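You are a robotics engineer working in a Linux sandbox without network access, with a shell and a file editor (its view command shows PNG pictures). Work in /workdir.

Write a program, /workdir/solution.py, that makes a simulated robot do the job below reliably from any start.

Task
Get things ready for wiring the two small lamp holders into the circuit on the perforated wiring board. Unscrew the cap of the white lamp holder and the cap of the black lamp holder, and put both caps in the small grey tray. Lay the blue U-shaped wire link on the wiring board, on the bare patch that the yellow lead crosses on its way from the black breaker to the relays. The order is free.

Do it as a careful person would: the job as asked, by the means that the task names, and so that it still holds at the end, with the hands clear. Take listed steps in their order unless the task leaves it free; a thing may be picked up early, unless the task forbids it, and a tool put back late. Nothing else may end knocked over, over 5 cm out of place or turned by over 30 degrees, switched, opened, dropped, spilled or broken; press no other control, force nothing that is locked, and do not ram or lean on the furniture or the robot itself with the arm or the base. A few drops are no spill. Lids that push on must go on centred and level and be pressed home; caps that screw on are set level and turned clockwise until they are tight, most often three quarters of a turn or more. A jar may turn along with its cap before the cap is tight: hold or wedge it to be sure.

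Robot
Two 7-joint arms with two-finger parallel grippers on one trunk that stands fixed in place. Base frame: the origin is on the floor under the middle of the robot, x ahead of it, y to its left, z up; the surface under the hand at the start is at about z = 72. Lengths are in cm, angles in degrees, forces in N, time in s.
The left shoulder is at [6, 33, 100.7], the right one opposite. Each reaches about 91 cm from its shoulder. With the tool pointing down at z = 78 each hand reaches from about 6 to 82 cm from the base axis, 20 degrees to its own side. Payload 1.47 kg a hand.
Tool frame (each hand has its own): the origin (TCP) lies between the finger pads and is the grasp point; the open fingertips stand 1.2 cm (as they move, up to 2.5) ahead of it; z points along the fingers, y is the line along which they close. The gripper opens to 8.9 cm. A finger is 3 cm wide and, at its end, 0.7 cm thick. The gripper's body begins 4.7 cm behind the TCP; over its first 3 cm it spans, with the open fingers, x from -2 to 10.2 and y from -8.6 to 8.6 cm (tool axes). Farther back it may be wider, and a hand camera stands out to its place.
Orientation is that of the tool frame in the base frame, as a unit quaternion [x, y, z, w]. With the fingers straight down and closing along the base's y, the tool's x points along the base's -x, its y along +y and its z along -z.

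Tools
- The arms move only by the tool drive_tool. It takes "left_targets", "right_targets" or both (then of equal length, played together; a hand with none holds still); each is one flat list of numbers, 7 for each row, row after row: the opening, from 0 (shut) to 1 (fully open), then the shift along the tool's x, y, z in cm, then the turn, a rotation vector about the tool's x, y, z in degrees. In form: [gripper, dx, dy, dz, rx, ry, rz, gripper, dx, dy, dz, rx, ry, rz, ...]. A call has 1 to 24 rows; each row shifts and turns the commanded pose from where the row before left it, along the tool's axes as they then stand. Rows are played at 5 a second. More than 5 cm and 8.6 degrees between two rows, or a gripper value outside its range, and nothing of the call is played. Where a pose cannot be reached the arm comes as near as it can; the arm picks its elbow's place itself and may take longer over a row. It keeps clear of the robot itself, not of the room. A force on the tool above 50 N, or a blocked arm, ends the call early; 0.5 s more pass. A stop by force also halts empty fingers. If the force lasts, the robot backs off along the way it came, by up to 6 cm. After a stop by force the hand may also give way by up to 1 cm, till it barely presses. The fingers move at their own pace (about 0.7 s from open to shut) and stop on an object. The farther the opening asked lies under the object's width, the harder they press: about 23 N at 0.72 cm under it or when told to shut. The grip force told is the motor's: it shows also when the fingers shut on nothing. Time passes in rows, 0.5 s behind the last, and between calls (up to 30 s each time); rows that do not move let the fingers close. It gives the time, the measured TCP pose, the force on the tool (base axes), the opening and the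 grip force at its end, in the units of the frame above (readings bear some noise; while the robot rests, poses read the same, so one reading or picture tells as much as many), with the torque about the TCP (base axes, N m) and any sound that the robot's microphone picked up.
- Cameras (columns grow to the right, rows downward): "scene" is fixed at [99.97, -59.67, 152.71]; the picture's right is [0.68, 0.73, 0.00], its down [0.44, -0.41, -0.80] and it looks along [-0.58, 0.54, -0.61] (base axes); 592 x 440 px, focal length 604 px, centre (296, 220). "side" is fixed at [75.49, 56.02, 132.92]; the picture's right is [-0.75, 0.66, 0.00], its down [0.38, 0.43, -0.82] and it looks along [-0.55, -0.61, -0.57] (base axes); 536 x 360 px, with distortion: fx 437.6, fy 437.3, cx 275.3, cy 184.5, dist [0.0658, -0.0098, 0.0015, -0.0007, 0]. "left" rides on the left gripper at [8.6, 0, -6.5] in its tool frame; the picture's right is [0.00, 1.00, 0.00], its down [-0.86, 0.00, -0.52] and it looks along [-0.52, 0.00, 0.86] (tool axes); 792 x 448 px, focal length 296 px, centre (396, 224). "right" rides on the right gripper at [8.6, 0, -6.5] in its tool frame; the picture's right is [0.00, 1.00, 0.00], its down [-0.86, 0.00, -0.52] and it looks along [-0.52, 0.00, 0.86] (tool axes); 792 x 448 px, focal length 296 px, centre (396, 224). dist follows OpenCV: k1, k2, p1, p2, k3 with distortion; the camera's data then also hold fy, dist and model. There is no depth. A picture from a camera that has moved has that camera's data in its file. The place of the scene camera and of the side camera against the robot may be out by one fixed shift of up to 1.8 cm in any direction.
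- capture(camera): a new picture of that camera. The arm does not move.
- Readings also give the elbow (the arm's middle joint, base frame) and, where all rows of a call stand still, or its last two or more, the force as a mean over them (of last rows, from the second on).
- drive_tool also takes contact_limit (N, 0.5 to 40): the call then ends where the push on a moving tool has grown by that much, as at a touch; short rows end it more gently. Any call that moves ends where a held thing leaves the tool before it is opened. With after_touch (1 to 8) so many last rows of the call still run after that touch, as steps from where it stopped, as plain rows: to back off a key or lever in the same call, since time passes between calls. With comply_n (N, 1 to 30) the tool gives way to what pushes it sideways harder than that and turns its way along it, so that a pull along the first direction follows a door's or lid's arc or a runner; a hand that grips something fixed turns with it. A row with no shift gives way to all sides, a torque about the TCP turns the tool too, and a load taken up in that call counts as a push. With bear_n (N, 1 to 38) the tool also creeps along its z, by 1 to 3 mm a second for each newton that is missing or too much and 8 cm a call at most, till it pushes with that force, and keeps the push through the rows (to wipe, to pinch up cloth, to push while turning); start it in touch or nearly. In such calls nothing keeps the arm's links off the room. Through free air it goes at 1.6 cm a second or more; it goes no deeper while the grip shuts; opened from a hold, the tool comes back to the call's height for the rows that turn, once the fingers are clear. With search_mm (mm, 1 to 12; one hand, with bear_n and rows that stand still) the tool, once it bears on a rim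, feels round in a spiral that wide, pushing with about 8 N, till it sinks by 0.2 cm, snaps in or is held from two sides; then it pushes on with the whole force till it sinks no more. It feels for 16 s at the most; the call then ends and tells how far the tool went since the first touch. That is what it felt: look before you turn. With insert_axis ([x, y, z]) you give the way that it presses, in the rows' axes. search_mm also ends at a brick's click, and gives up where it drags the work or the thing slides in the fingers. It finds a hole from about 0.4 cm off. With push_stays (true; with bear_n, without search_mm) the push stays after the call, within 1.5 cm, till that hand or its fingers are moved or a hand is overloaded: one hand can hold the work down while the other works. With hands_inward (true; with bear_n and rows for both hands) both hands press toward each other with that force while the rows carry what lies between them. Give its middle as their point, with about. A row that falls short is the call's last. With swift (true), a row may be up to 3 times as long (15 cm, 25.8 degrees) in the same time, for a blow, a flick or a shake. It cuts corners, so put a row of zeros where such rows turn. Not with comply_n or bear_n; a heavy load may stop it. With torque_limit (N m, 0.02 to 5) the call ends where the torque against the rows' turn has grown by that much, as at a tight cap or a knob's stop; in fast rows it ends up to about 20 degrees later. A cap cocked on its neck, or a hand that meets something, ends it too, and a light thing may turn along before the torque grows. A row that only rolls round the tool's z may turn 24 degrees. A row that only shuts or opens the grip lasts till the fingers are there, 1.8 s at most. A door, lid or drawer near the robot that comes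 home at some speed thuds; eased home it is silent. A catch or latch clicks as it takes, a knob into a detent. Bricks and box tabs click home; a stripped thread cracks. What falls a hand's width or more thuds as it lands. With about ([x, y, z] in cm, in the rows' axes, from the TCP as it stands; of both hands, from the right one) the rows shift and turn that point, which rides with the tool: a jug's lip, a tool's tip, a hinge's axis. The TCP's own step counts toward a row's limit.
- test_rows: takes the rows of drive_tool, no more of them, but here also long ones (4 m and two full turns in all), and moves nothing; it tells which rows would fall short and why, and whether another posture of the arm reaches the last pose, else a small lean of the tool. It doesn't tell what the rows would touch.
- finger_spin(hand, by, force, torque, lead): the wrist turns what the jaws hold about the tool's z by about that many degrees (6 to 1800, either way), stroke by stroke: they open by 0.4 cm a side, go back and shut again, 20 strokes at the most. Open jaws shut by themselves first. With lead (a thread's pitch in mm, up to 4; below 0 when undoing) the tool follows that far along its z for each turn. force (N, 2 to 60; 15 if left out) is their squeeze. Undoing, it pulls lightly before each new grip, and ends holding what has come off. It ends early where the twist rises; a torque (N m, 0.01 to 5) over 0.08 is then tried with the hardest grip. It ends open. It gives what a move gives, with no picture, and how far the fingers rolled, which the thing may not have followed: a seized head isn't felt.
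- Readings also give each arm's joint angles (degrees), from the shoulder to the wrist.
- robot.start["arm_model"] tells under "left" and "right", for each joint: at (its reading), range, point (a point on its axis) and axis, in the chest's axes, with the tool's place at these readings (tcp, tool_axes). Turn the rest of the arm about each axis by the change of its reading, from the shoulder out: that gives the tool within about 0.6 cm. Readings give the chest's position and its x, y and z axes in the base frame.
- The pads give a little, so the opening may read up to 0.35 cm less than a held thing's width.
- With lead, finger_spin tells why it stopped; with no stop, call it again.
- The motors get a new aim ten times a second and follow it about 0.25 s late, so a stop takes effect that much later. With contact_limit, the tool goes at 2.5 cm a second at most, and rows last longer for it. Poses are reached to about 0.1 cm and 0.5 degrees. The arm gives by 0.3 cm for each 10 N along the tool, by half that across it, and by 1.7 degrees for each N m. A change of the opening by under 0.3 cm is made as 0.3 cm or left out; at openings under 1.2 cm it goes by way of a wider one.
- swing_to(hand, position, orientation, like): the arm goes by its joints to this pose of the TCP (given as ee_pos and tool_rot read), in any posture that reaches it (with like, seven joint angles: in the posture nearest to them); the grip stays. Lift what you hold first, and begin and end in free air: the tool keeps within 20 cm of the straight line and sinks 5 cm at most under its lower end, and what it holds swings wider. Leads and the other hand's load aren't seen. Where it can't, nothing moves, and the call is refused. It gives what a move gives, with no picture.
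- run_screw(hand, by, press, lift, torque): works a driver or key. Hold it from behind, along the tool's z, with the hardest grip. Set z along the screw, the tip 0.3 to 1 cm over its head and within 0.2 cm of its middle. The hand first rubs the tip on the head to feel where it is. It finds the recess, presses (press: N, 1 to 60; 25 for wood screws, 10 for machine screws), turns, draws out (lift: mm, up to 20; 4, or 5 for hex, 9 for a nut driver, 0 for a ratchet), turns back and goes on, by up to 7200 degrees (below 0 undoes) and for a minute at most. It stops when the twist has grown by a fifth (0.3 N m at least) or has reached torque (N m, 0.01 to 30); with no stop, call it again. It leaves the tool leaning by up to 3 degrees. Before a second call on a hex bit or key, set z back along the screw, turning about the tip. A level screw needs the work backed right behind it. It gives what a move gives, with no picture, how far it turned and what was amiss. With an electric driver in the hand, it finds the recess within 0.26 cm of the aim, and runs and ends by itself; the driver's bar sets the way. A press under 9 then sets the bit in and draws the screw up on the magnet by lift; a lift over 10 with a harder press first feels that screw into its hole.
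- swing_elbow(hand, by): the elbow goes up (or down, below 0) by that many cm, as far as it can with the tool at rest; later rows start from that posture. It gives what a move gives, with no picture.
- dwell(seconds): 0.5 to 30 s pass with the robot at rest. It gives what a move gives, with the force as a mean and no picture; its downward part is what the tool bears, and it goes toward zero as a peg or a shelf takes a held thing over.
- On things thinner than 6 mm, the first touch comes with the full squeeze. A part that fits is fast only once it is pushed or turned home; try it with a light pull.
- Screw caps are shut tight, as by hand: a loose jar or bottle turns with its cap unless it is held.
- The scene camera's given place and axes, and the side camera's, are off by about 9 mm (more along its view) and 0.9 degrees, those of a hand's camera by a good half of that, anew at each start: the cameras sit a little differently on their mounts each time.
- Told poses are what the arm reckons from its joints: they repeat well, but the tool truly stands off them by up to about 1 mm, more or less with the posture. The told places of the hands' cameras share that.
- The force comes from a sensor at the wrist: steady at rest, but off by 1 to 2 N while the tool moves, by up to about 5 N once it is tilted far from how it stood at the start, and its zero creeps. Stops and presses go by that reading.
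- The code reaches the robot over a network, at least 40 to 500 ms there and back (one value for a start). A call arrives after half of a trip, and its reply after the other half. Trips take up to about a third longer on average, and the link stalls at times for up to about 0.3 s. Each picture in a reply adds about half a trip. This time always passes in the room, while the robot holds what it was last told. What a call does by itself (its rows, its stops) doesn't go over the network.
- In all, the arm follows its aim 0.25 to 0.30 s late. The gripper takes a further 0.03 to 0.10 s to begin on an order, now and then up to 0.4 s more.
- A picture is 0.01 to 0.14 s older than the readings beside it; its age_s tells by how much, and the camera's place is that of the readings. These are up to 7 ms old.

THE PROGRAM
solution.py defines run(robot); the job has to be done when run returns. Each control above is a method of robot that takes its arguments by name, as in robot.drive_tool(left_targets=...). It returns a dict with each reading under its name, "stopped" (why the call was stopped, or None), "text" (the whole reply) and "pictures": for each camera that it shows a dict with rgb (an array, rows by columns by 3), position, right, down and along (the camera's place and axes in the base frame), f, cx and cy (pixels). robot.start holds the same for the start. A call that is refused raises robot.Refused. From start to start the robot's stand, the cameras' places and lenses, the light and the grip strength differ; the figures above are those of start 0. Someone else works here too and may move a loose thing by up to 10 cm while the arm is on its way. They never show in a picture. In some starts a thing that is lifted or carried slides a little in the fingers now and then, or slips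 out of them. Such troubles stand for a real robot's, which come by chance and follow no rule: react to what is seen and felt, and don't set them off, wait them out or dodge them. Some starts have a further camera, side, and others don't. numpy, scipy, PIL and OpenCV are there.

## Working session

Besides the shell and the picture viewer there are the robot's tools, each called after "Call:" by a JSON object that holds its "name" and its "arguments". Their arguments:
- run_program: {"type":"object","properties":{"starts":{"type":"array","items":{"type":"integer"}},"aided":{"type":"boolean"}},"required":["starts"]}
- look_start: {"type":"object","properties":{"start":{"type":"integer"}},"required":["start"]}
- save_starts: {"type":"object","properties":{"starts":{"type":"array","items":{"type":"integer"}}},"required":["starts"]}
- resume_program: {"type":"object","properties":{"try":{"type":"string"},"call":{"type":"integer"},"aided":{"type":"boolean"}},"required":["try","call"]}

Start 0 reads:
t: 0.0
left_ee_pos: [43.52, 30.9, 103.25]
left_tool_rot: [0.0, 1.0, 0.0, 0.0]
left_contact_force: [0.0, 0.0, 0.0]
left_wrist_torque: [0.0, 0.0, 0.0]
left_gripper_width: 8.87
left_grip_force: 0.1
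left_joint angles: [83.7, -49.5, -56.3, 123.1, -39.3, 90.0, -140.4]
left_elbow: [8.09, 53.78, 121.91]
right_ee_pos: [44.09, -14.21, 102.81]
right_tool_rot: [0.0, 1.0, 0.0, 0.002]
right_contact_force: [0.0, 0.0, 0.0]
right_wrist_torque: [0.0, 0.0, 0.0]
right_gripper_width: 8.87
right_grip_force: 0.2
right_joint angles: [66.1, -13.2, -36.0, 118.0, -8.2, 72.8, -146.8]
right_elbow: [7.82, -36.6, 130.2]
chest position: [-0.01, 0.02, 100.71]
chest axes: [[1.0, -0.0002, 0.0], [0.0002, 1.0, 0.0], [0.0, 0.0, 1.0]]
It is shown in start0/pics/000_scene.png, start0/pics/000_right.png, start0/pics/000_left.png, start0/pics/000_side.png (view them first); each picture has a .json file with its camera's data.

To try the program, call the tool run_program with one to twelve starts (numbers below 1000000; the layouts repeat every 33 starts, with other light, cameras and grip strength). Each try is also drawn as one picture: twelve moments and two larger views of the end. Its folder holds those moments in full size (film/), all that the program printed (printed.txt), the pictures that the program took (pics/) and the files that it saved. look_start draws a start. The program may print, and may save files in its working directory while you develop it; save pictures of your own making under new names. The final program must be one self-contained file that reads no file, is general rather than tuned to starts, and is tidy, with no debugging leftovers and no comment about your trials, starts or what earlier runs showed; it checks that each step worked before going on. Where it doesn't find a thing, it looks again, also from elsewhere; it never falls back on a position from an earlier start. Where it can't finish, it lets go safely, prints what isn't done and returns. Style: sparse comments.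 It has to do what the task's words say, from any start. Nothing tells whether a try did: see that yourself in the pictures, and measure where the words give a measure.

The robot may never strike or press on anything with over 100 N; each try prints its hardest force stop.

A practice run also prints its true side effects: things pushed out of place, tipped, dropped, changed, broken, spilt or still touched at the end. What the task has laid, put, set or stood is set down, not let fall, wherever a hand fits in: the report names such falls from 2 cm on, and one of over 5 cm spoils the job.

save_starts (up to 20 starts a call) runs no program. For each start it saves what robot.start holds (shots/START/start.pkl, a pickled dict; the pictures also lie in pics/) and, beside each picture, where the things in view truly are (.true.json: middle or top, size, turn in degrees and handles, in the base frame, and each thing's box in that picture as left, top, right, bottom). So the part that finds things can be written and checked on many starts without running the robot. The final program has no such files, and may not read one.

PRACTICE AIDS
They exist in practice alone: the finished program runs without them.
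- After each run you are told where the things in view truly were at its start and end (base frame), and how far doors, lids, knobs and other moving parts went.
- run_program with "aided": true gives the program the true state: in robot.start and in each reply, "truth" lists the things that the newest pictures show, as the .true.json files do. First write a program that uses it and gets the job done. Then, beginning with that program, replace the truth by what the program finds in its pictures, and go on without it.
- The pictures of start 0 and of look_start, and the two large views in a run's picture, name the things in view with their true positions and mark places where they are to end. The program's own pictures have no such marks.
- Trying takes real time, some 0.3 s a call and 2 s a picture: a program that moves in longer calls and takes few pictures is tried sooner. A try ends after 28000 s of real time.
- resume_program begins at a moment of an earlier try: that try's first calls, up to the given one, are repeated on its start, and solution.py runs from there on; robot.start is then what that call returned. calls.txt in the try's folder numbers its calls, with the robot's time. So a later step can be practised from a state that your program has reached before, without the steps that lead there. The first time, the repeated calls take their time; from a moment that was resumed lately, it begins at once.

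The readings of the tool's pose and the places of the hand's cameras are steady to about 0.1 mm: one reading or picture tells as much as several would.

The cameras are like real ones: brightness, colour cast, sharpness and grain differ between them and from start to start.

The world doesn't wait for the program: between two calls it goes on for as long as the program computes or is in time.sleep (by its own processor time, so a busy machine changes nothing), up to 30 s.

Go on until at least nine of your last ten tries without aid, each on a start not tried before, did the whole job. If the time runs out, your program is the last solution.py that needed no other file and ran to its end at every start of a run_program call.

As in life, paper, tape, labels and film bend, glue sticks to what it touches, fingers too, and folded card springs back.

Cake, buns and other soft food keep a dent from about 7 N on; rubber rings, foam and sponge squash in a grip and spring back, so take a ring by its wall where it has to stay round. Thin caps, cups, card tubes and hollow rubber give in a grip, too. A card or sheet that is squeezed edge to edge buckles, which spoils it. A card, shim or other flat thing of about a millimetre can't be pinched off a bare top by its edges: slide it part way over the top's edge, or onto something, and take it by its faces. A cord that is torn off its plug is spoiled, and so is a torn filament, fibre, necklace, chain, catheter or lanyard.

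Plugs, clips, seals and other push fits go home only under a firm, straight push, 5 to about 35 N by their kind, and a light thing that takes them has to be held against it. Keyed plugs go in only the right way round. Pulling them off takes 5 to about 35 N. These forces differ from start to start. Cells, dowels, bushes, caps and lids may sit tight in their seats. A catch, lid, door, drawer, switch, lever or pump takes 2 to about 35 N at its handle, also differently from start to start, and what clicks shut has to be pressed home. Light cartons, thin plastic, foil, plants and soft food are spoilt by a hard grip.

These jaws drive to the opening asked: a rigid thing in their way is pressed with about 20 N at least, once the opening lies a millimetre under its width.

```bash
cd /workdir; ls -laR . | head -50; cat start0/pics/*.json; nproc; free -g; python3 --version; pip list 2>/dev/null
```

```text
.:
total 16
drwxr-xr-x  4 agent agent 4096 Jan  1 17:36 .
drwxr-xr-x 22 root  root  4096 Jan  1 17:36 ..
drwxr-xr-x  2 agent agent 4096 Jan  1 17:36 pics
drwxr-xr-x  3 agent agent 4096 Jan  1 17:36 start0

./pics:
total 8
drwxr-xr-x 2 agent agent 4096 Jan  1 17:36 .
drwxr-xr-x 4 agent agent 4096 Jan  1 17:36 ..

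./start0:
total 12
drwxr-xr-x 3 agent agent 4096 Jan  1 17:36 .
drwxr-xr-x 4 agent agent 4096 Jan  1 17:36 ..
drwxr-xr-x 2 agent agent 4096 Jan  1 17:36 pics

./start0/pics:
total 2064
drwxr-xr-x 2 agent agent   4096 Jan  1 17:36 .
drwxr-xr-x 3 agent agent   4096 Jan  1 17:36 ..
-rw-r--r-- 1 agent agent    192 Jan  1  1970 000_left.json
-rw-r--r-- 1 agent agent 657282 Jan  1  1970 000_left.png
-rw-r--r-- 1 agent agent    193 Jan  1  1970 000_right.json
-rw-r--r-- 1 agent agent 622796 Jan  1  1970 000_right.png
-rw-r--r-- 1 agent agent    194 Jan  1  1970 000_scene.json
-rw-r--r-- 1 agent agent 473271 Jan  1  1970 000_scene.png
-rw-r--r-- 1 agent agent    275 Jan  1  1970 000_side.json
-rw-r--r-- 1 agent agent 324293 Jan  1  1970 000_side.png
{"position": [34.95, 31.0, 109.77], "right": [-0.0004, 1.0, 0.0003], "down": [0.8567, 0.0002, 0.5158], "along": [0.5158, 0.0006, -0.8567], "f": 295.6, "cx": 396.0, "cy": 224.0, "age_s": 0.104}{"position": [35.47, -14.22, 109.18], "right": [0.0005, 1.0, -0.0007], "down": [0.8551, -0.0, 0.5185], "along": [0.5185, -0.0009, -0.8551], "f": 295.6, "cx": 396.0, "cy": 224.0, "age_s": 0.078}{"position": [99.97, -59.67, 152.71], "right": [0.6827, 0.7307, 0.0], "down": [0.4431, -0.414, -0.7952], "along": [-0.581, 0.5428, -0.6064], "f": 604.4, "cx": 296.0, "cy": 220.0, "age_s": 0.088}{"position": [75.49, 56.02, 132.92], "right": [-0.7476, 0.6641, 0.0], "down": [0.3788, 0.4265, -0.8213], "along": [-0.5455, -0.6141, -0.5704], "f": 437.6, "cx": 275.3, "cy": 184.5, "fy": 437.3, "dist": [0.0658, -0.0098, 0.0015, -0.0007, 0], "model": "radial", "age_s": 0.095}2
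               total        used        free      shared  buff/cache   available
Mem:               3           0           3           0           0           3
Swap:              0           0           0
Python 3.13.15
```

View /workdir/start0/pics/000_scene.png

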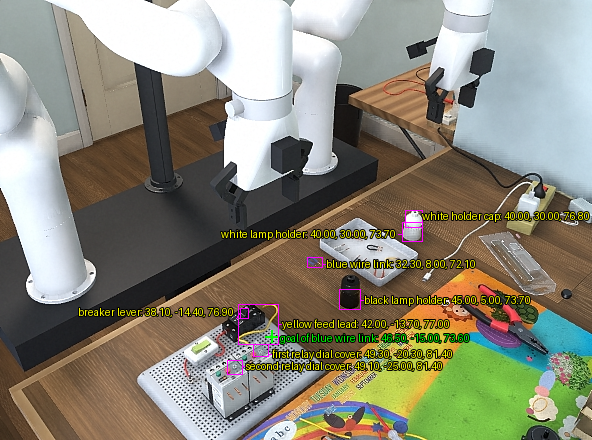

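View /workdir/start0/pics/000_right.png

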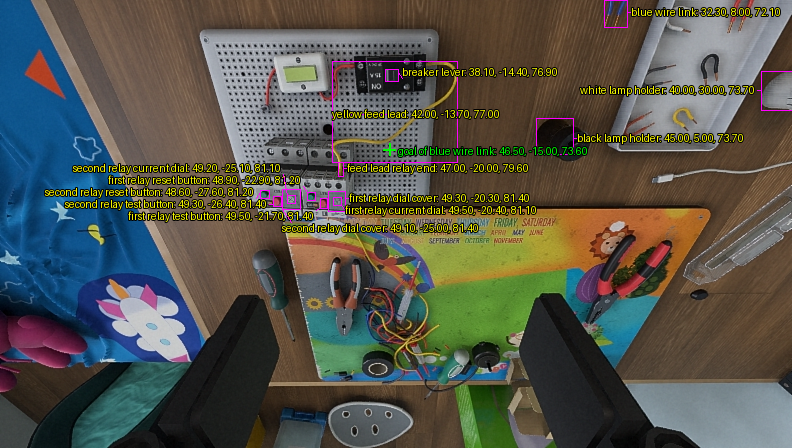

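View /workdir/start0/pics/000_left.png

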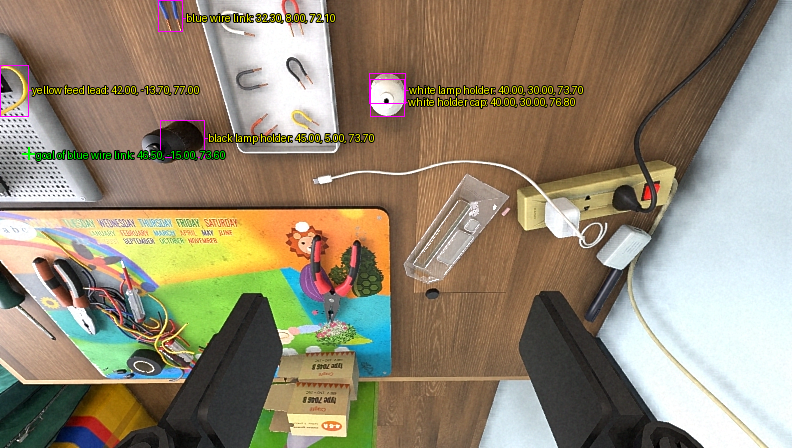

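View /workdir/start0/pics/000_side.png

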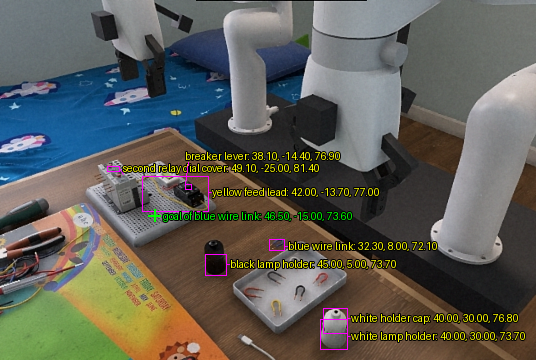

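Call:
{"name": "save_starts", "arguments": {"starts": [0,1,2,3,4,5,6,7,8,9,10,11,12,13,14,15,16,17,18,19]}}

```text
shots/0: start.pkl, pics/000_scene.true.json, pics/000_right.true.json, pics/000_left.true.json, pics/000_side.true.json
shots/1: start.pkl, pics/000_scene.true.json, pics/000_right.true.json, pics/000_left.true.json, pics/000_side.true.json
shots/2: start.pkl, pics/000_scene.true.json, pics/000_right.true.json, pics/000_left.true.json, pics/000_side.true.json
shots/3: start.pkl, pics/000_scene.true.json, pics/000_right.true.json, pics/000_left.true.json, pics/000_side.true.json
shots/4: start.pkl, pics/000_scene.true.json, pics/000_right.true.json, pics/000_left.true.json, pics/000_side.true.json
shots/5: start.pkl, pics/000_scene.true.json, pics/000_right.true.json, pics/000_left.true.json, pics/000_side.true.json
shots/6: start.pkl, pics/000_scene.true.json, pics/000_right.true.json, pics/000_left.true.json, pics/000_side.true.json
shots/7: start.pkl, pics/000_scene.true.json, pics/000_right.true.json, pics/000_left.true.json, pics/000_side.true.json
shots/8: start.pkl, pics/000_scene.true.json, pics/000_right.true.json, pics/000_left.true.json, pics/000_side.true.json
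shots/9: start.pkl, pics/000_scene.true.json, pics/000_right.true.json, pics/000_left.true.json, pics/000_side.true.json
shots/10: start.pkl, pics/000_scene.true.json, pics/000_right.true.json, pics/000_left.true.json, pics/000_side.true.json
shots/11: start.pkl, pics/000_scene.true.json, pics/000_right.true.json, pics/000_left.true.json, pics/000_side.true.json
shots/12: start.pkl, pics/000_scene.true.json, pics/000_right.true.json, pics/000_left.true.json, pics/000_side.true.json
shots/13: start.pkl, pics/000_scene.true.json, pics/000_right.true.json, pics/000_left.true.json, pics/000_side.true.json
shots/14: start.pkl, pics/000_scene.true.json, pics/000_right.true.json, pics/000_left.true.json, pics/000_side.true.json
shots/15: start.pkl, pics/000_scene.true.json, pics/000_right.true.json, pics/000_left.true.json, pics/000_side.true.json
shots/16: start.pkl, pics/000_scene.true.json, pics/000_right.true.json, pics/000_left.true.json, pics/000_side.true.json
shots/17: start.pkl, pics/000_scene.true.json, pics/000_right.true.json, pics/000_left.true.json, pics/000_side.true.json
shots/18: start.pkl, pics/000_scene.true.json, pics/000_right.true.json, pics/000_left.true.json, pics/000_side.true.json
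shots/19: start.pkl, pics/000_scene.true.json, pics/000_right.true.json, pics/000_left.true.json, pics/000_side.true.json
```

```bash
cd /workdir; ls shots shots/0 shots/0/pics; python3 -c "
import numpy, scipy, cv2, PIL; print(numpy.__version__, scipy.__version__, cv2.__version__, PIL.__version__)"; python3 -c "import matplotlib; print(matplotlib.__version__)"; python3 -c "import sklearn"; python3 -c "import torch"; which gcc g++ cc
```

```text
shots:
0
1
10
11
12
13
14
15
16
17
18
19
2
3
4
5
6
7
8
9

shots/0:
pics
start.pkl

shots/0/pics:
000_left.json
000_left.png
000_left.true.json
000_right.json
000_right.png
000_right.true.json
000_scene.json
000_scene.png
000_scene.true.json
000_side.json
000_side.png
000_side.true.json
2.3.5 1.16.1 4.12.0 12.3.0Traceback (most recent call last):
  File "<string>", line 1, in <module>
    import matplotlib; print(matplotlib.__version__)
    ^^^^^^^^^^^^^^^^^
ModuleNotFoundError: No module named 'matplotlib'
Traceback (most recent call last):
  File "<string>", line 1, in <module>
    import sklearn
ModuleNotFoundError: No module named 'sklearn'
Traceback (most recent call last):
  File "<string>", line 1, in <module>
    import torch
ModuleNotFoundError: No module named 'torch'
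which: no gcc in (/usr/local/sbin:/usr/local/bin:/usr/sbin:/usr/bin:/sbin:/bin)
which: no g++ in (/usr/local/sbin:/usr/local/bin:/usr/sbin:/usr/bin:/sbin:/bin)
which: no cc in (/usr/local/sbin:/usr/local/bin:/usr/sbin:/usr/bin:/sbin:/bin)
```

```bash
cd /workdir; cat shots/0/pics/000_scene.true.json; echo; cat shots/0/pics/000_right.true.json; echo; python3 -c "
import pickle
d=pickle.load(open('shots/0/start.pkl','rb'))
for k,v in d.items():
    if k=='pictures':
        for c,p in v.items(): print(c,{a:(b if a!='rgb' else b.shape) for a,b in p.items()})
    else: print(k,repr(v))
"
```

```text
{"time_s": 0.0, "things": [{"name": "blue wire link", "centre": [32.3, 8.0, 72.1], "size": [3.3, 1.6, 0.3], "yaw": 0.0, "tilt": 0, "foot_top_z": [72.0, 72.3], "box": [307, 257, 322, 267]}, {"name": "free corner of the practice board", "top": [46.5, -15.0, 73.6], "size": [7.0, 9.0], "yaw": -90.0}, {"name": "white lamp holder", "centre": [40.0, 30.0, 73.7], "size": [3.9, 3.7, 3.5], "yaw": -90.0, "tilt": 0, "foot_top_z": [72.0, 75.5], "box": [402, 222, 422, 241]}, {"name": "black lamp holder", "centre": [45.0, 5.0, 73.7], "size": [3.9, 3.7, 3.5], "yaw": -90.0, "tilt": 0, "foot_top_z": [72.0, 75.5], "box": [339, 289, 360, 309]}, {"name": "first relay dial cover", "centre": [49.3, -20.3, 81.4], "moves": "turns", "axis": [0.05, 1.0, 0.0], "pivot": [50.5, -20.4, 81.4], "now": -0.0, "shut_open": [0.0, 110.0], "box": [253, 344, 268, 356]}, {"name": "first relay current dial", "centre": [49.5, -20.4, 81.1], "moves": "turns", "axis": [0.0, 0.0, -1.0], "pivot": [49.5, -20.4, 81.3], "now": 0.0, "shut_open": [0.0, 126.0]}, {"name": "first relay test button", "centre": [49.5, -21.7, 81.4], "moves": "slides", "axis": [0.0, 0.0, -1.0], "now": -0.0, "shut_open": [0.0, 0.2]}, {"name": "first relay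 reset button", "centre": [48.9, -22.9, 81.2], "moves": "slides", "axis": [0.0, 0.0, -1.0], "now": -0.0, "shut_open": [0.0, 0.2]}, {"name": "feed lead relay end", "centre": [47.0, -20.0, 79.6], "size": [2.5, 0.3, 0.4], "yaw": -3.0, "tilt": 0, "foot_top_z": [79.4, 79.8]}, {"name": "second relay dial cover", "centre": [49.1, -25.0, 81.4], "moves": "turns", "axis": [0.05, 1.0, 0.0], "pivot": [50.2, -25.1, 81.4], "now": -0.0, "shut_open": [0.0, 110.0], "box": [227, 360, 242, 374]}, {"name": "second relay current dial", "centre": [49.2, -25.1, 81.1], "moves": "turns", "axis": [0.0, 0.0, -1.0], "pivot": [49.2, -25.1, 81.3], "now": 63.0, "shut_open": [0.0, 126.0]}, {"name": "second relay test button", "centre": [49.3, -26.4, 81.4], "moves": "slides", "axis": [0.0, 0.0, -1.0], "now": -0.0, "shut_open": [0.0, 0.2]}, {"name": "second relay reset button", "centre": [48.6, -27.6, 81.2], "moves": "slides", "axis": [0.0, 0.0, -1.0], "now": -0.0, "shut_open": [0.0, 0.2]}, {"name": "yellow feed lead", "centre": [42.0, -13.7, 77.0], "corners": [[45.8, -19.9, 79.6], [38.8, -8.0, 74.8], [37.2, -9.2, 74.5], [44.2, -20.5, 79.6]], "top_z": 79.6, "box": [238, 304, 278, 344]}, {"name": "breaker lever", "centre": [38.1, -14.4, 76.9], "moves": "turns", "axis": [1.0, 0.03, 0.0], "pivot": [38.1, -14.7, 76.2], "now": -22.0, "shut_open": [-22.0, 22.0], "box": [240, 308, 248, 318]}, {"name": "white holder cap", "centre": [40.0, 30.0, 76.8], "size": [3.5, 3.3, 2.7], "yaw": -90.0, "tilt": 0, "foot_top_z": [75.5, 78.2], "box": [405, 210, 422, 227]}]}
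{"time_s": 0.0, "things": [{"name": "blue wire link", "centre": [32.3, 8.0, 72.1], "size": [3.3, 1.6, 0.3], "yaw": 0.0, "tilt": 0, "foot_top_z": [72.0, 72.3], "box": [604, 0, 627, 27]}, {"name": "free corner of the practice board", "top": [46.5, -15.0, 73.6], "size": [7.0, 9.0], "yaw": -90.0}, {"name": "white lamp holder", "centre": [40.0, 30.0, 73.7], "size": [3.9, 3.7, 3.5], "yaw": -90.0, "tilt": 0, "foot_top_z": [72.0, 75.5], "box": [761, 71, 792, 110]}, {"name": "black lamp holder", "centre": [45.0, 5.0, 73.7], "size": [3.9, 3.7, 3.5], "yaw": -90.0, "tilt": 0, "foot_top_z": [72.0, 75.5], "box": [536, 118, 573, 154]}, {"name": "first relay dial cover", "centre": [49.3, -20.3, 81.4], "moves": "turns", "axis": [0.05, 1.0, 0.0], "pivot": [50.5, -20.4, 81.4], "now": -0.0, "shut_open": [0.0, 110.0], "box": [328, 191, 345, 211]}, {"name": "first relay current dial", "centre": [49.5, -20.4, 81.1], "moves": "turns", "axis": [0.0, 0.0, -1.0], "pivot": [49.5, -20.4, 81.3], "now": 0.0, "shut_open": [0.0, 126.0], "box": [333, 197, 341, 205]}, {"name": "first relay test button", "centre": [49.5, -21.7, 81.4], "moves": "slides", "axis": [0.0, 0.0, -1.0], "now": -0.0, "shut_open": [0.0, 0.2], "box": [320, 198, 327, 208]}, {"name": "first relay reset button", "centre": [48.9, -22.9, 81.2], "moves": "slides", "axis": [0.0, 0.0, -1.0], "now": -0.0, "shut_open": [0.0, 0.2], "box": [307, 192, 315, 200]}, {"name": "feed lead relay end", "centre": [47.0, -20.0, 79.6], "size": [2.5, 0.3, 0.4], "yaw": -3.0, "tilt": 0, "foot_top_z": [79.4, 79.8], "box": [338, 162, 343, 176]}, {"name": "second relay dial cover", "centre": [49.1, -25.0, 81.4], "moves": "turns", "axis": [0.05, 1.0, 0.0], "pivot": [50.2, -25.1, 81.4], "now": -0.0, "shut_open": [0.0, 110.0], "box": [282, 189, 300, 209]}, {"name":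 "second relay current dial", "centre": [49.2, -25.1, 81.1], "moves": "turns", "axis": [0.0, 0.0, -1.0], "pivot": [49.2, -25.1, 81.3], "now": 63.0, "shut_open": [0.0, 126.0], "box": [287, 195, 295, 203]}, {"name": "second relay test button", "centre": [49.3, -26.4, 81.4], "moves": "slides", "axis": [0.0, 0.0, -1.0], "now": -0.0, "shut_open": [0.0, 0.2], "box": [273, 196, 281, 206]}, {"name": "second relay reset button", "centre": [48.6, -27.6, 81.2], "moves": "slides", "axis": [0.0, 0.0, -1.0], "now": -0.0, "shut_open": [0.0, 0.2], "box": [260, 190, 269, 198]}, {"name": "yellow feed lead", "centre": [42.0, -13.7, 77.0], "corners": [[45.8, -19.9, 79.6], [38.8, -8.0, 74.8], [37.2, -9.2, 74.5], [44.2, -20.5, 79.6]], "top_z": 79.6, "box": [332, 61, 457, 162]}, {"name": "breaker lever", "centre": [38.1, -14.4, 76.9], "moves": "turns", "axis": [1.0, 0.03, 0.0], "pivot": [38.1, -14.7, 76.2], "now": -22.0, "shut_open": [-22.0, 22.0], "box": [385, 69, 398, 81]}, {"name": "white holder cap", "centre": [40.0, 30.0, 76.8], "size": [3.5, 3.3, 2.7], "yaw": -90.0, "tilt": 0, "foot_top_z": [75.5, 78.2]}]}
stopped None
text 't: 0.0\nleft_ee_pos: [43.52, 30.9, 103.25]\nleft_tool_rot: [0.0, 1.0, 0.0, 0.0]\nleft_contact_force: [0.0, 0.0, 0.0]\nleft_wrist_torque: [0.0, 0.0, 0.0]\nleft_gripper_width: 8.87\nleft_grip_force: 0.1\nleft_joint angles: [83.7, -49.5, -56.3, 123.1, -39.3, 90.0, -140.4]\nleft_elbow: [8.09, 53.78, 121.91]\nright_ee_pos: [44.09, -14.21, 102.81]\nright_tool_rot: [0.0, 1.0, 0.0, 0.002]\nright_contact_force: [0.0, 0.0, 0.0]\nright_wrist_torque: [0.0, 0.0, 0.0]\nright_gripper_width: 8.87\nright_grip_force: 0.2\nright_joint angles: [66.1, -13.2, -36.0, 118.0, -8.2, 72.8, -146.8]\nright_elbow: [7.82, -36.6, 130.2]\nchest position: [-0.01, 0.02, 100.71]\nchest axes: [[1.0, -0.0002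, 0.0], [0.0002, 1.0, 0.0], [0.0, 0.0, 1.0]]'
t 0.0
left_ee_pos [43.52, 30.9, 103.25]
left_tool_rot [0.0, 1.0, 0.0, 0.0]
left_contact_force [0.0, 0.0, 0.0]
left_wrist_torque [0.0, 0.0, 0.0]
left_gripper_width 8.87
left_grip_force 0.1
left_joint angles [83.7, -49.5, -56.3, 123.1, -39.3, 90.0, -140.4]
left_elbow [8.09, 53.78, 121.91]
right_ee_pos [44.09, -14.21, 102.81]
right_tool_rot [0.0, 1.0, 0.0, 0.002]
right_contact_force [0.0, 0.0, 0.0]
right_wrist_torque [0.0, 0.0, 0.0]
right_gripper_width 8.87
right_grip_force 0.2
right_joint angles [66.1, -13.2, -36.0, 118.0, -8.2, 72.8, -146.8]
right_elbow [7.82, -36.6, 130.2]
chest position [-0.01, 0.02, 100.71]
chest axes [[1.0, -0.0002, 0.0], [0.0002, 1.0, 0.0], [0.0, 0.0, 1.0]]
scene {'position': array([ 99.97, -59.67, 152.71]), 'right': array([0.6827, 0.7307, 0.    ]), 'down': array([ 0.4431, -0.414 , -0.7952]), 'along': array([-0.581 ,  0.5428, -0.6064]), 'f': 604.4, 'cx': 296.0, 'cy': 220.0, 'age_s': 0.088, 'rgb': (440, 592, 3)}
right {'position': array([ 35.47, -14.22, 109.18]), 'right': array([ 5.e-04,  1.e+00, -7.e-04]), 'down': array([ 0.8551, -0.    ,  0.5185]), 'along': array([ 0.5185, -0.0009, -0.8551]), 'f': 295.6, 'cx': 396.0, 'cy': 224.0, 'age_s': 0.078, 'rgb': (448, 792, 3)}
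left {'position': array([ 34.95,  31.  , 109.77]), 'right': array([-4.e-04,  1.e+00,  3.e-04]), 'down': array([8.567e-01, 2.000e-04, 5.158e-01]), 'along': array([ 5.158e-01,  6.000e-04, -8.567e-01]), 'f': 295.6, 'cx': 396.0, 'cy': 224.0, 'age_s': 0.104, 'rgb': (448, 792, 3)}
side {'position': array([ 75.49,  56.02, 132.92]), 'right': array([-0.7476,  0.6641,  0.    ]), 'down': array([ 0.3788,  0.4265, -0.8213]), 'along': array([-0.5455, -0.6141, -0.5704]), 'f': 437.6, 'cx': 275.3, 'cy': 184.5, 'fy': 437.3, 'dist': array([ 0.0658, -0.0098,  0.0015, -0.0007,  0.    ]), 'model': 'radial', 'age_s': 0.095, 'rgb': (360, 536, 3)}
arm_model {'left': {'at': [83.72, -49.54, -56.28, 123.06, -39.28, 90.0, -140.43], 'range': [[-175.0, 175.0], [-116.0, 118.0], [-175.0, 175.0], [-3.0, 181.0], [-175.0, 175.0], [-95.0, 178.0], [-175.0, 175.0]], 'point': [[6.0, 33.0, 0.0], [6.0, 33.0, 0.0], [3.56, 55.16, 19.01], [8.11, 53.76, 21.23], [37.65, 35.74, 27.23], [37.65, 35.74, 27.23], [43.51, 30.91, 17.53]], 'axis': [[0.0, 0.0, -1.0], [0.994, 0.1093, 0.0], [0.0832, -0.7563, -0.6489], [0.4928, 0.5972, -0.6329], [-0.7713, 0.6365, 0.0], [0.6365, 0.7713, 0.0002], [-0.0001, -0.0002, 1.0]], 'slides': [False, False, False, False, False, False, False], 'tcp': [43.51, 30.91, 2.55], 'tool_axes': [[-1.0, -0.0007, -0.0001], [-0.0007, 1.0, 0.0002], [0.0001, 0.0002, -1.0]]}, 'right': {'at': [66.08, -13.19, -36.0, 117.96, -8.21, 72.81, -146.75], 'range': [[-175.0, 175.0], [-116.0, 118.0], [-175.0, 175.0], [-3.0, 181.0], [-175.0, 175.0], [-95.0, 178.0], [-175.0, 175.0]], 'point': [[6.0, -33.0, 0.0], [6.0, -33.0, 0.0], [3.29, -39.11, 28.53], [7.79, -36.58, 29.5], [37.67, -18.34, 26.78], [37.67, -18.34, 26.78], [44.06, -14.18, 17.1]], 'axis': [[0.0, 0.0, 1.0], [-0.9141, 0.4055, 0.0], [-0.0925, -0.2086, 0.9736],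 [-0.5075, 0.8511, 0.1341], [0.8001, 0.5233, -0.2934], [-0.548, 0.8365, -0.0023], [0.0032, -0.0007, -1.0]], 'slides': [False, False, False, False, False, False, False], 'tcp': [44.1, -14.19, 2.12], 'tool_axes': [[-1.0, 0.0004, -0.0032], [0.0004, 1.0, -0.0007], [0.0032, -0.0007, -1.0]]}}
```

Call:
{"name": "save_starts", "arguments": {"starts": [20,21,22,23,24,25,26,27,28,29,30,31,32,33,34,35,36,37,38,39]}}

```text
shots/20: start.pkl, pics/000_scene.true.json, pics/000_right.true.json, pics/000_left.true.json, pics/000_side.true.json
shots/21: start.pkl, pics/000_scene.true.json, pics/000_right.true.json, pics/000_left.true.json, pics/000_side.true.json
shots/22: start.pkl, pics/000_scene.true.json, pics/000_right.true.json, pics/000_left.true.json, pics/000_side.true.json
shots/23: start.pkl, pics/000_scene.true.json, pics/000_right.true.json, pics/000_left.true.json, pics/000_side.true.json
shots/24: start.pkl, pics/000_scene.true.json, pics/000_right.true.json, pics/000_left.true.json, pics/000_side.true.json
shots/25: start.pkl, pics/000_scene.true.json, pics/000_right.true.json, pics/000_left.true.json, pics/000_side.true.json
shots/26: start.pkl, pics/000_scene.true.json, pics/000_right.true.json, pics/000_left.true.json, pics/000_side.true.json
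shots/27: start.pkl, pics/000_scene.true.json, pics/000_right.true.json, pics/000_left.true.json, pics/000_side.true.json
shots/28: start.pkl, pics/000_scene.true.json, pics/000_right.true.json, pics/000_left.true.json, pics/000_side.true.json
shots/29: start.pkl, pics/000_scene.true.json, pics/000_right.true.json, pics/000_left.true.json, pics/000_side.true.json
shots/30: start.pkl, pics/000_scene.true.json, pics/000_right.true.json, pics/000_left.true.json, pics/000_side.true.json
shots/31: start.pkl, pics/000_scene.true.json, pics/000_right.true.json, pics/000_left.true.json, pics/000_side.true.json
shots/32: start.pkl, pics/000_scene.true.json, pics/000_right.true.json, pics/000_left.true.json, pics/000_side.true.json
shots/33: start.pkl, pics/000_scene.true.json, pics/000_right.true.json, pics/000_left.true.json, pics/000_side.true.json
shots/34: start.pkl, pics/000_scene.true.json, pics/000_right.true.json, pics/000_left.true.json, pics/000_side.true.json
shots/35: start.pkl, pics/000_scene.true.json, pics/000_right.true.json, pics/000_left.true.json, pics/000_side.true.json
shots/36: start.pkl, pics/000_scene.true.json, pics/000_right.true.json, pics/000_left.true.json, pics/000_side.true.json
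shots/37: start.pkl, pics/000_scene.true.json, pics/000_right.true.json, pics/000_left.true.json, pics/000_side.true.json
shots/38: start.pkl, pics/000_scene.true.json, pics/000_right.true.json, pics/000_left.true.json, pics/000_side.true.json
shots/39: start.pkl, pics/000_scene.true.json, pics/000_right.true.json, pics/000_left.true.json, pics/000_side.true.json
```

```bash
cd /workdir; mkdir -p dev viz; cat > dev/summ.py <<'E'
import pickle,json,glob,sys
import numpy as np
for s in range(40):
    d=pickle.load(open(f'shots/{s}/start.pkl','rb'))
    T={}
    for f in glob.glob(f'shots/{s}/pics/*.true.json'):
        for t in json.load(open(f))['things']: T[t['name']]=t
    def g(n):
        t=T.get(n)
        if not t: return None
        return (t.get('centre',t.get('top')),t.get('yaw'))
    print(s,list(d['pictures']),d['left_ee_pos'],d['right_ee_pos'],d['chest position'])
    print('   link',g('blue wire link'),'W',g('white lamp holder'),'B',g('black lamp holder'),'goal',g('free corner of the practice board'),'lever',g('breaker lever'))
    if s==0: n0=set(T)
    elif set(T)-n0: print('   new',set(T)-n0)
E
python3 dev/summ.py
```

```text
0 ['scene', 'right', 'left', 'side'] [43.52, 30.9, 103.25] [44.09, -14.21, 102.81] [-0.01, 0.02, 100.71]
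   link ([32.3, 8.0, 72.1], 0.0) W ([40.0, 30.0, 73.7], -90.0) B ([45.0, 5.0, 73.7], -90.0) goal ([46.5, -15.0, 73.6], -90.0) lever ([38.1, -14.4, 76.9], None)
1 ['scene', 'right', 'left', 'side'] [47.91, 11.81, 102.87] [41.59, -20.19, 103.9] [0.01, 0.0, 100.71]
   link ([32.3, -2.0, 72.1], 0.0) W ([40.0, 20.0, 73.7], -90.0) B ([45.0, -5.0, 73.7], -90.0) goal ([46.5, -25.0, 73.6], -90.0) lever ([38.1, -24.4, 76.9], None)
2 ['scene', 'right', 'left', 'side'] [36.38, 14.58, 108.89] [42.44, -18.52, 108.37] [0.0, -0.0, 100.7]
   link ([32.3, 3.0, 72.1], 0.0) W ([40.0, 25.0, 73.7], -90.0) B ([45.0, 0.0, 73.7], -90.0) goal ([46.5, -20.0, 73.6], -90.0) lever ([38.1, -19.4, 76.9], None)
3 ['scene', 'right', 'left', 'side'] [39.45, 24.17, 105.74] [37.85, -10.16, 109.76] [-0.01, 0.01, 100.71]
   link ([32.3, 8.0, 72.1], 0.0) W ([40.0, 30.0, 73.7], -90.0) B ([45.0, 5.0, 73.7], -90.0) goal ([46.5, -15.0, 73.6], -90.0) lever ([38.1, -14.4, 76.9], None)
   new {'grey link tray', 'narrow black wire link', 'narrow yellow wire link'}
4 ['scene', 'right', 'left', 'side'] [37.68, 10.68, 109.4] [48.49, -22.32, 100.54] [0.0, 0.01, 100.7]
   link ([32.3, -2.0, 72.1], 0.0) W ([40.0, 20.0, 73.7], -90.0) B ([45.0, -5.0, 73.7], -90.0) goal ([46.5, -25.0, 73.6], -90.0) lever ([38.1, -24.4, 76.9], None)
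   new {'first relay first lower screw'}
5 ['scene', 'right', 'left', 'side'] [43.27, 16.48, 103.76] [42.13, -19.13, 104.87] [-0.0, 0.0, 100.69]
   link ([32.3, 3.0, 72.1], 0.0) W ([40.0, 25.0, 73.7], -90.0) B ([45.0, 0.0, 73.7], -90.0) goal ([46.5, -20.0, 73.6], -90.0) lever ([38.1, -19.4, 76.9], None)
6 ['scene', 'right', 'left', 'side'] [43.04, 24.96, 103.12] [44.09, -14.22, 103.14] [-0.0, 0.01, 100.71]
   link ([32.3, 8.0, 72.1], 0.0) W ([40.0, 30.0, 73.7], -90.0) B ([45.0, 5.0, 73.7], -90.0) goal ([46.5, -15.0, 73.6], -90.0) lever ([38.1, -14.4, 76.9], None)
7 ['scene', 'right', 'left', 'side'] [37.11, 12.49, 108.47] [39.76, -23.68, 109.3] [-0.01, -0.01, 100.69]
   link ([32.3, -2.0, 72.1], 0.0) W ([40.0, 20.0, 73.7], -90.0) B ([45.0, -5.0, 73.7], -90.0) goal ([46.5, -25.0, 73.6], -90.0) lever ([38.1, -24.4, 76.9], None)
   new {'feed lead breaker end'}
8 ['scene', 'right', 'left', 'side'] [40.37, 22.66, 108.16] [37.51, -11.34, 109.25] [-0.0, 0.01, 100.69]
   link ([32.3, 3.0, 72.1], 0.0) W ([40.0, 25.0, 73.7], -90.0) B ([45.0, 0.0, 73.7], -90.0) goal ([46.5, -20.0, 73.6], -90.0) lever ([38.1, -19.4, 76.9], None)
   new {'narrow black wire link', 'black holder cap', 'feed lead breaker end'}
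9 ['scene', 'right', 'left', 'side'] [48.29, 36.44, 102.57] [44.88, -11.33, 101.9] [-0.01, 0.0, 100.69]
   link ([32.3, 8.0, 72.1], 0.0) W ([40.0, 30.0, 73.7], -90.0) B ([45.0, 5.0, 73.7], -90.0) goal ([46.5, -15.0, 73.6], -90.0) lever ([38.1, -14.4, 76.9], None)
   new {'breaker rear line screw'}
10 ['scene', 'right', 'left', 'side'] [44.36, 13.18, 106.0] [51.94, -23.12, 99.62] [0.01, -0.0, 100.68]
   link ([32.3, -2.0, 72.1], 0.0) W ([40.0, 20.0, 73.7], -90.0) B ([45.0, -5.0, 73.7], -90.0) goal ([46.5, -25.0, 73.6], -90.0) lever None
   new {'first relay fourth upper screw', 'first relay third upper screw', 'first relay first upper screw', 'first relay second upper screw'}
11 ['scene', 'right', 'left', 'side'] [42.43, 18.48, 100.6] [43.5, -15.91, 106.41] [-0.0, -0.0, 100.7]
   link ([32.3, 3.0, 72.1], 0.0) W ([40.0, 25.0, 73.7], -90.0) B ([45.0, 0.0, 73.7], -90.0) goal ([46.5, -20.0, 73.6], -90.0) lever None
   new {'grey link tray', 'wide orange wire link', 'narrow black wire link', 'narrow yellow wire link'}
12 ['scene', 'right', 'left', 'side'] [44.75, 29.17, 99.82] [44.93, -11.16, 101.91] [0.0, 0.01, 100.71]
   link ([32.3, 8.0, 72.1], 0.0) W ([40.0, 30.0, 73.7], -90.0) B ([45.0, 5.0, 73.7], -90.0) goal ([46.5, -15.0, 73.6], -90.0) lever ([38.1, -14.4, 76.9], None)
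13 ['scene', 'right', 'left', 'side'] [42.74, 17.78, 102.28] [42.64, -17.94, 107.91] [-0.02, -0.0, 100.68]
   link ([32.3, -2.0, 72.1], 0.0) W ([40.0, 20.0, 73.7], -90.0) B ([45.0, -5.0, 73.7], -90.0) goal ([46.5, -25.0, 73.6], -90.0) lever ([38.1, -24.4, 76.9], None)
   new {'grey link tray', 'charging cable plug', 'white charging cable', 'narrow black wire link', 'narrow yellow wire link'}
14 ['scene', 'right', 'left', 'side'] [45.78, 20.47, 104.47] [46.39, -18.89, 101.03] [0.01, -0.01, 100.69]
   link ([32.3, 3.0, 72.1], 0.0) W ([40.0, 25.0, 73.7], -90.0) B ([45.0, 0.0, 73.7], -90.0) goal ([46.5, -20.0, 73.6], -90.0) lever ([38.1, -19.4, 76.9], None)
   new {'breaker rear line screw'}
15 ['scene', 'right', 'left', 'side'] [40.53, 22.34, 103.74] [57.69, -8.48, 103.83] [-0.0, 0.0, 100.7]
   link ([32.3, 8.0, 72.1], 0.0) W ([40.0, 30.0, 73.7], -90.0) B ([45.0, 5.0, 73.7], -90.0) goal ([46.5, -15.0, 73.6], -90.0) lever None
   new {'first relay fourth upper screw', 'first relay third upper screw', 'first relay first upper screw', 'first relay second upper screw'}
16 ['scene', 'right', 'left', 'side'] [44.04, 14.24, 104.71] [41.11, -21.41, 106.14] [-0.0, 0.0, 100.7]
   link ([32.3, -2.0, 72.1], 0.0) W ([40.0, 20.0, 73.7], -90.0) B ([45.0, -5.0, 73.7], -90.0) goal ([46.5, -25.0, 73.6], -90.0) lever ([38.1, -24.4, 76.9], None)
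17 ['scene', 'right', 'left', 'side'] [41.84, 19.72, 101.86] [44.42, -12.88, 99.98] [-0.01, 0.01, 100.7]
   link ([32.3, 3.0, 72.1], 0.0) W ([40.0, 25.0, 73.7], -90.0) B ([45.0, 0.0, 73.7], -90.0) goal ([46.5, -20.0, 73.6], -90.0) lever ([38.1, -19.4, 76.9], None)
   new {'breaker rear line screw', 'breaker front line screw'}
18 ['scene', 'right', 'left', 'side'] [43.18, 16.68, 107.38] [37.79, -10.31, 107.95] [0.01, -0.0, 100.7]
   link ([32.3, 3.0, 72.1], 0.0) W ([40.0, 25.0, 73.7], -90.0) B ([45.0, 0.0, 73.7], -90.0) goal ([46.5, -20.0, 73.6], -90.0) lever ([38.1, -19.4, 76.9], None)
   new {'black holder cap', 'narrow yellow wire link', 'feed lead breaker end'}
19 ['scene', 'right', 'left', 'side'] [47.5, 24.47, 101.61] [43.83, -14.91, 100.81] [0.0, -0.01, 100.69]
   link ([32.3, 3.0, 72.1], 0.0) W ([40.0, 25.0, 73.7], -90.0) B ([45.0, 0.0, 73.7], -90.0) goal ([46.5, -20.0, 73.6], -90.0) lever ([38.1, -19.4, 76.9], None)
   new {'breaker rear line screw'}
20 ['scene', 'right', 'left', 'side'] [48.13, 23.21, 100.54] [37.6, -11.04, 108.34] [0.0, 0.01, 100.7]
   link ([32.3, 3.0, 72.1], 0.0) W ([40.0, 25.0, 73.7], -90.0) B ([45.0, 0.0, 73.7], -90.0) goal ([46.5, -20.0, 73.6], -90.0) lever ([38.1, -19.4, 76.9], None)
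   new {'grey link tray', 'charging cable plug', 'wide grey wire link', 'white charging cable', 'wide orange wire link', 'empty blister pack', 'narrow black wire link', 'narrow yellow wire link'}
21 ['scene', 'right', 'left', 'side'] [43.32, 16.28, 106.18] [43.87, -14.65, 103.25] [0.01, 0.0, 100.7]
   link ([32.3, 3.0, 72.1], 0.0) W ([40.0, 25.0, 73.7], -90.0) B ([45.0, 0.0, 73.7], -90.0) goal ([46.5, -20.0, 73.6], -90.0) lever ([38.1, -19.4, 76.9], None)
   new {'breaker rear line screw'}
22 ['scene', 'right', 'left', 'side'] [43.83, 23.35, 107.48] [44.68, -11.93, 101.01] [0.01, 0.0, 100.69]
   link ([32.3, 3.0, 72.1], 0.0) W ([40.0, 25.0, 73.7], -90.0) B ([45.0, 0.0, 73.7], -90.0) goal ([46.5, -20.0, 73.6], -90.0) lever ([38.1, -19.4, 76.9], None)
   new {'black holder cap', 'breaker rear line screw', 'breaker front line screw'}
23 ['scene', 'right', 'left', 'side'] [40.7, 22.1, 109.84] [43.38, -16.06, 103.72] [-0.03, -0.01, 100.68]
   link ([32.3, 3.0, 72.1], 0.0) W ([40.0, 25.0, 73.7], -90.0) B ([45.0, 0.0, 73.7], -90.0) goal ([46.5, -20.0, 73.6], -90.0) lever ([38.1, -19.4, 76.9], None)
   new {'breaker front line screw'}
24 ['scene', 'right', 'left', 'side'] [41.87, 19.76, 101.69] [37.36, -11.79, 108.07] [-0.0, 0.0, 100.72]
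   link ([32.3, 3.0, 72.1], 0.0) W ([40.0, 25.0, 73.7], -90.0) B ([45.0, 0.0, 73.7], -90.0) goal ([46.5, -20.0, 73.6], -90.0) lever ([38.1, -19.4, 76.9], None)
   new {'grey link tray', 'charging cable plug', 'wide grey wire link', 'white charging cable', 'wide orange wire link', 'wide white wire link', 'narrow black wire link', 'narrow yellow wire link', 'narrow red wire link'}
25 ['scene', 'right', 'left', 'side'] [40.46, 22.33, 108.74] [42.92, -17.41, 102.52] [-0.0, 0.02, 100.72]
   link ([32.3, 3.0, 72.1], 0.0) W ([40.0, 25.0, 73.7], -90.0) B ([45.0, 0.0, 73.7], -90.0) goal ([46.5, -20.0, 73.6], -90.0) lever ([38.1, -19.4, 76.9], None)
   new {'breaker front line screw'}
26 ['scene', 'right', 'left', 'side'] [40.01, 23.22, 108.91] [44.28, -13.57, 103.32] [0.0, 0.01, 100.7]
   link ([32.3, 3.0, 72.1], 0.0) W ([40.0, 25.0, 73.7], -90.0) B ([45.0, 0.0, 73.7], -90.0) goal ([46.5, -20.0, 73.6], -90.0) lever ([38.1, -19.4, 76.9], None)
   new {'breaker rear line screw', 'breaker front line screw'}
27 ['scene', 'right', 'left', 'side'] [41.83, 19.8, 102.86] [42.25, -18.95, 101.09] [-0.0, -0.01, 100.7]
   link ([32.3, 3.0, 72.1], 0.0) W ([40.0, 25.0, 73.7], -90.0) B ([45.0, 0.0, 73.7], -90.0) goal ([46.5, -20.0, 73.6], -90.0) lever ([38.1, -19.4, 76.9], None)
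   new {'breaker rear line screw'}
28 ['scene', 'right', 'left', 'side'] [46.23, 26.82, 101.46] [44.42, -12.83, 104.06] [0.0, -0.0, 100.72]
   link ([32.3, 3.0, 72.1], 0.0) W ([40.0, 25.0, 73.7], -90.0) B ([45.0, 0.0, 73.7], -90.0) goal ([46.5, -20.0, 73.6], -90.0) lever ([38.1, -19.4, 76.9], None)
   new {'white charging cable'}
29 ['scene', 'right', 'left', 'side'] [41.31, 20.91, 106.91] [44.48, -12.82, 104.28] [0.0, -0.01, 100.71]
   link ([32.3, 3.0, 72.1], 0.0) W ([40.0, 25.0, 73.7], -90.0) B ([45.0, 0.0, 73.7], -90.0) goal ([46.5, -20.0, 73.6], -90.0) lever ([38.1, -19.4, 76.9], None)
   new {'black holder cap'}
30 ['scene', 'right', 'left', 'side'] [40.5, 22.39, 105.13] [43.88, -14.75, 101.8] [-0.01, -0.02, 100.71]
   link ([32.3, 3.0, 72.1], 0.0) W ([40.0, 25.0, 73.7], -90.0) B ([45.0, 0.0, 73.7], -90.0) goal ([46.5, -20.0, 73.6], -90.0) lever ([38.1, -19.4, 76.9], None)
   new {'breaker rear line screw', 'breaker front line screw'}
31 ['scene', 'right', 'left', 'side'] [42.08, 19.25, 105.2] [44.57, -12.67, 103.52] [0.01, 0.0, 100.7]
   link ([32.3, 3.0, 72.1], 0.0) W ([40.0, 25.0, 73.7], -90.0) B ([45.0, 0.0, 73.7], -90.0) goal ([46.5, -20.0, 73.6], -90.0) lever ([38.1, -19.4, 76.9], None)
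   new {'breaker front line screw'}
32 ['scene', 'right', 'left', 'side'] [41.03, 21.39, 103.32] [37.02, -12.75, 108.09] [-0.0, 0.0, 100.7]
   link ([32.3, 3.0, 72.1], 0.0) W ([40.0, 25.0, 73.7], -90.0) B ([45.0, 0.0, 73.7], -90.0) goal ([46.5, -20.0, 73.6], -90.0) lever ([38.1, -19.4, 76.9], None)
   new {'grey link tray', 'charging cable plug', 'white charging cable', 'narrow black wire link', 'narrow yellow wire link', 'narrow red wire link'}
33 ['scene', 'right', 'left', 'side'] [38.89, 25.11, 108.59] [44.07, -14.14, 103.8] [-0.01, -0.02, 100.7]
   link ([32.3, 8.0, 72.1], 0.0) W ([40.0, 30.0, 73.7], -90.0) B ([45.0, 5.0, 73.7], -90.0) goal ([46.5, -15.0, 73.6], -90.0) lever ([38.1, -14.4, 76.9], None)
   new {'breaker front line screw'}
34 ['scene', 'right', 'left', 'side'] [44.04, 14.19, 99.11] [42.68, -17.86, 103.76] [-0.0, -0.01, 100.7]
   link ([32.3, -2.0, 72.1], 0.0) W ([40.0, 20.0, 73.7], -90.0) B ([45.0, -5.0, 73.7], -90.0) goal ([46.5, -25.0, 73.6], -90.0) lever ([38.1, -24.4, 76.9], None)
   new {'grey link tray', 'charging cable plug', 'narrow black wire link', 'narrow yellow wire link'}
35 ['scene', 'right', 'left', 'side'] [40.9, 21.87, 105.32] [36.47, -14.4, 109.68] [-0.01, -0.01, 100.7]
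   link ([32.3, 3.0, 72.1], 0.0) W ([40.0, 25.0, 73.7], -90.0) B ([45.0, 0.0, 73.7], -90.0) goal ([46.5, -20.0, 73.6], -90.0) lever ([38.1, -19.4, 76.9], None)
   new {'grey link tray', 'white charging cable', 'narrow black wire link', 'narrow yellow wire link', 'narrow red wire link'}
36 ['scene', 'right', 'left', 'side'] [40.05, 23.17, 105.33] [47.66, -13.01, 105.73] [-0.0, -0.0, 100.7]
   link ([32.3, 8.0, 72.1], 0.0) W ([40.0, 30.0, 73.7], -90.0) B ([45.0, 5.0, 73.7], -90.0) goal ([46.5, -15.0, 73.6], -90.0) lever ([38.1, -14.4, 76.9], None)
37 ['scene', 'right', 'left', 'side'] [37.52, 11.2, 106.58] [41.47, -20.53, 102.21] [0.01, -0.01, 100.69]
   link ([32.3, -2.0, 72.1], 0.0) W ([40.0, 20.0, 73.7], -90.0) B ([45.0, -5.0, 73.7], -90.0) goal ([46.5, -25.0, 73.6], -90.0) lever ([38.1, -24.4, 76.9], None)
   new {'breaker front line screw'}
38 ['scene', 'right', 'left', 'side'] [47.08, 28.21, 103.49] [44.73, -11.94, 98.97] [-0.01, 0.01, 100.7]
   link ([32.3, 3.0, 72.1], 0.0) W ([40.0, 25.0, 73.7], -90.0) B ([45.0, 0.0, 73.7], -90.0) goal ([46.5, -20.0, 73.6], -90.0) lever ([38.1, -19.4, 76.9], None)
   new {'black holder cap', 'breaker rear line screw', 'breaker front line screw'}
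39 ['scene', 'right', 'left', 'side'] [44.34, 30.27, 104.7] [45.39, -8.95, 100.38] [-0.0, -0.0, 100.69]
   link ([32.3, 8.0, 72.1], 0.0) W ([40.0, 30.0, 73.7], -90.0) B ([45.0, 5.0, 73.7], -90.0) goal ([46.5, -15.0, 73.6], -90.0) lever ([38.1, -14.4, 76.9], None)
   new {'breaker rear line screw', 'breaker front line screw'}
```

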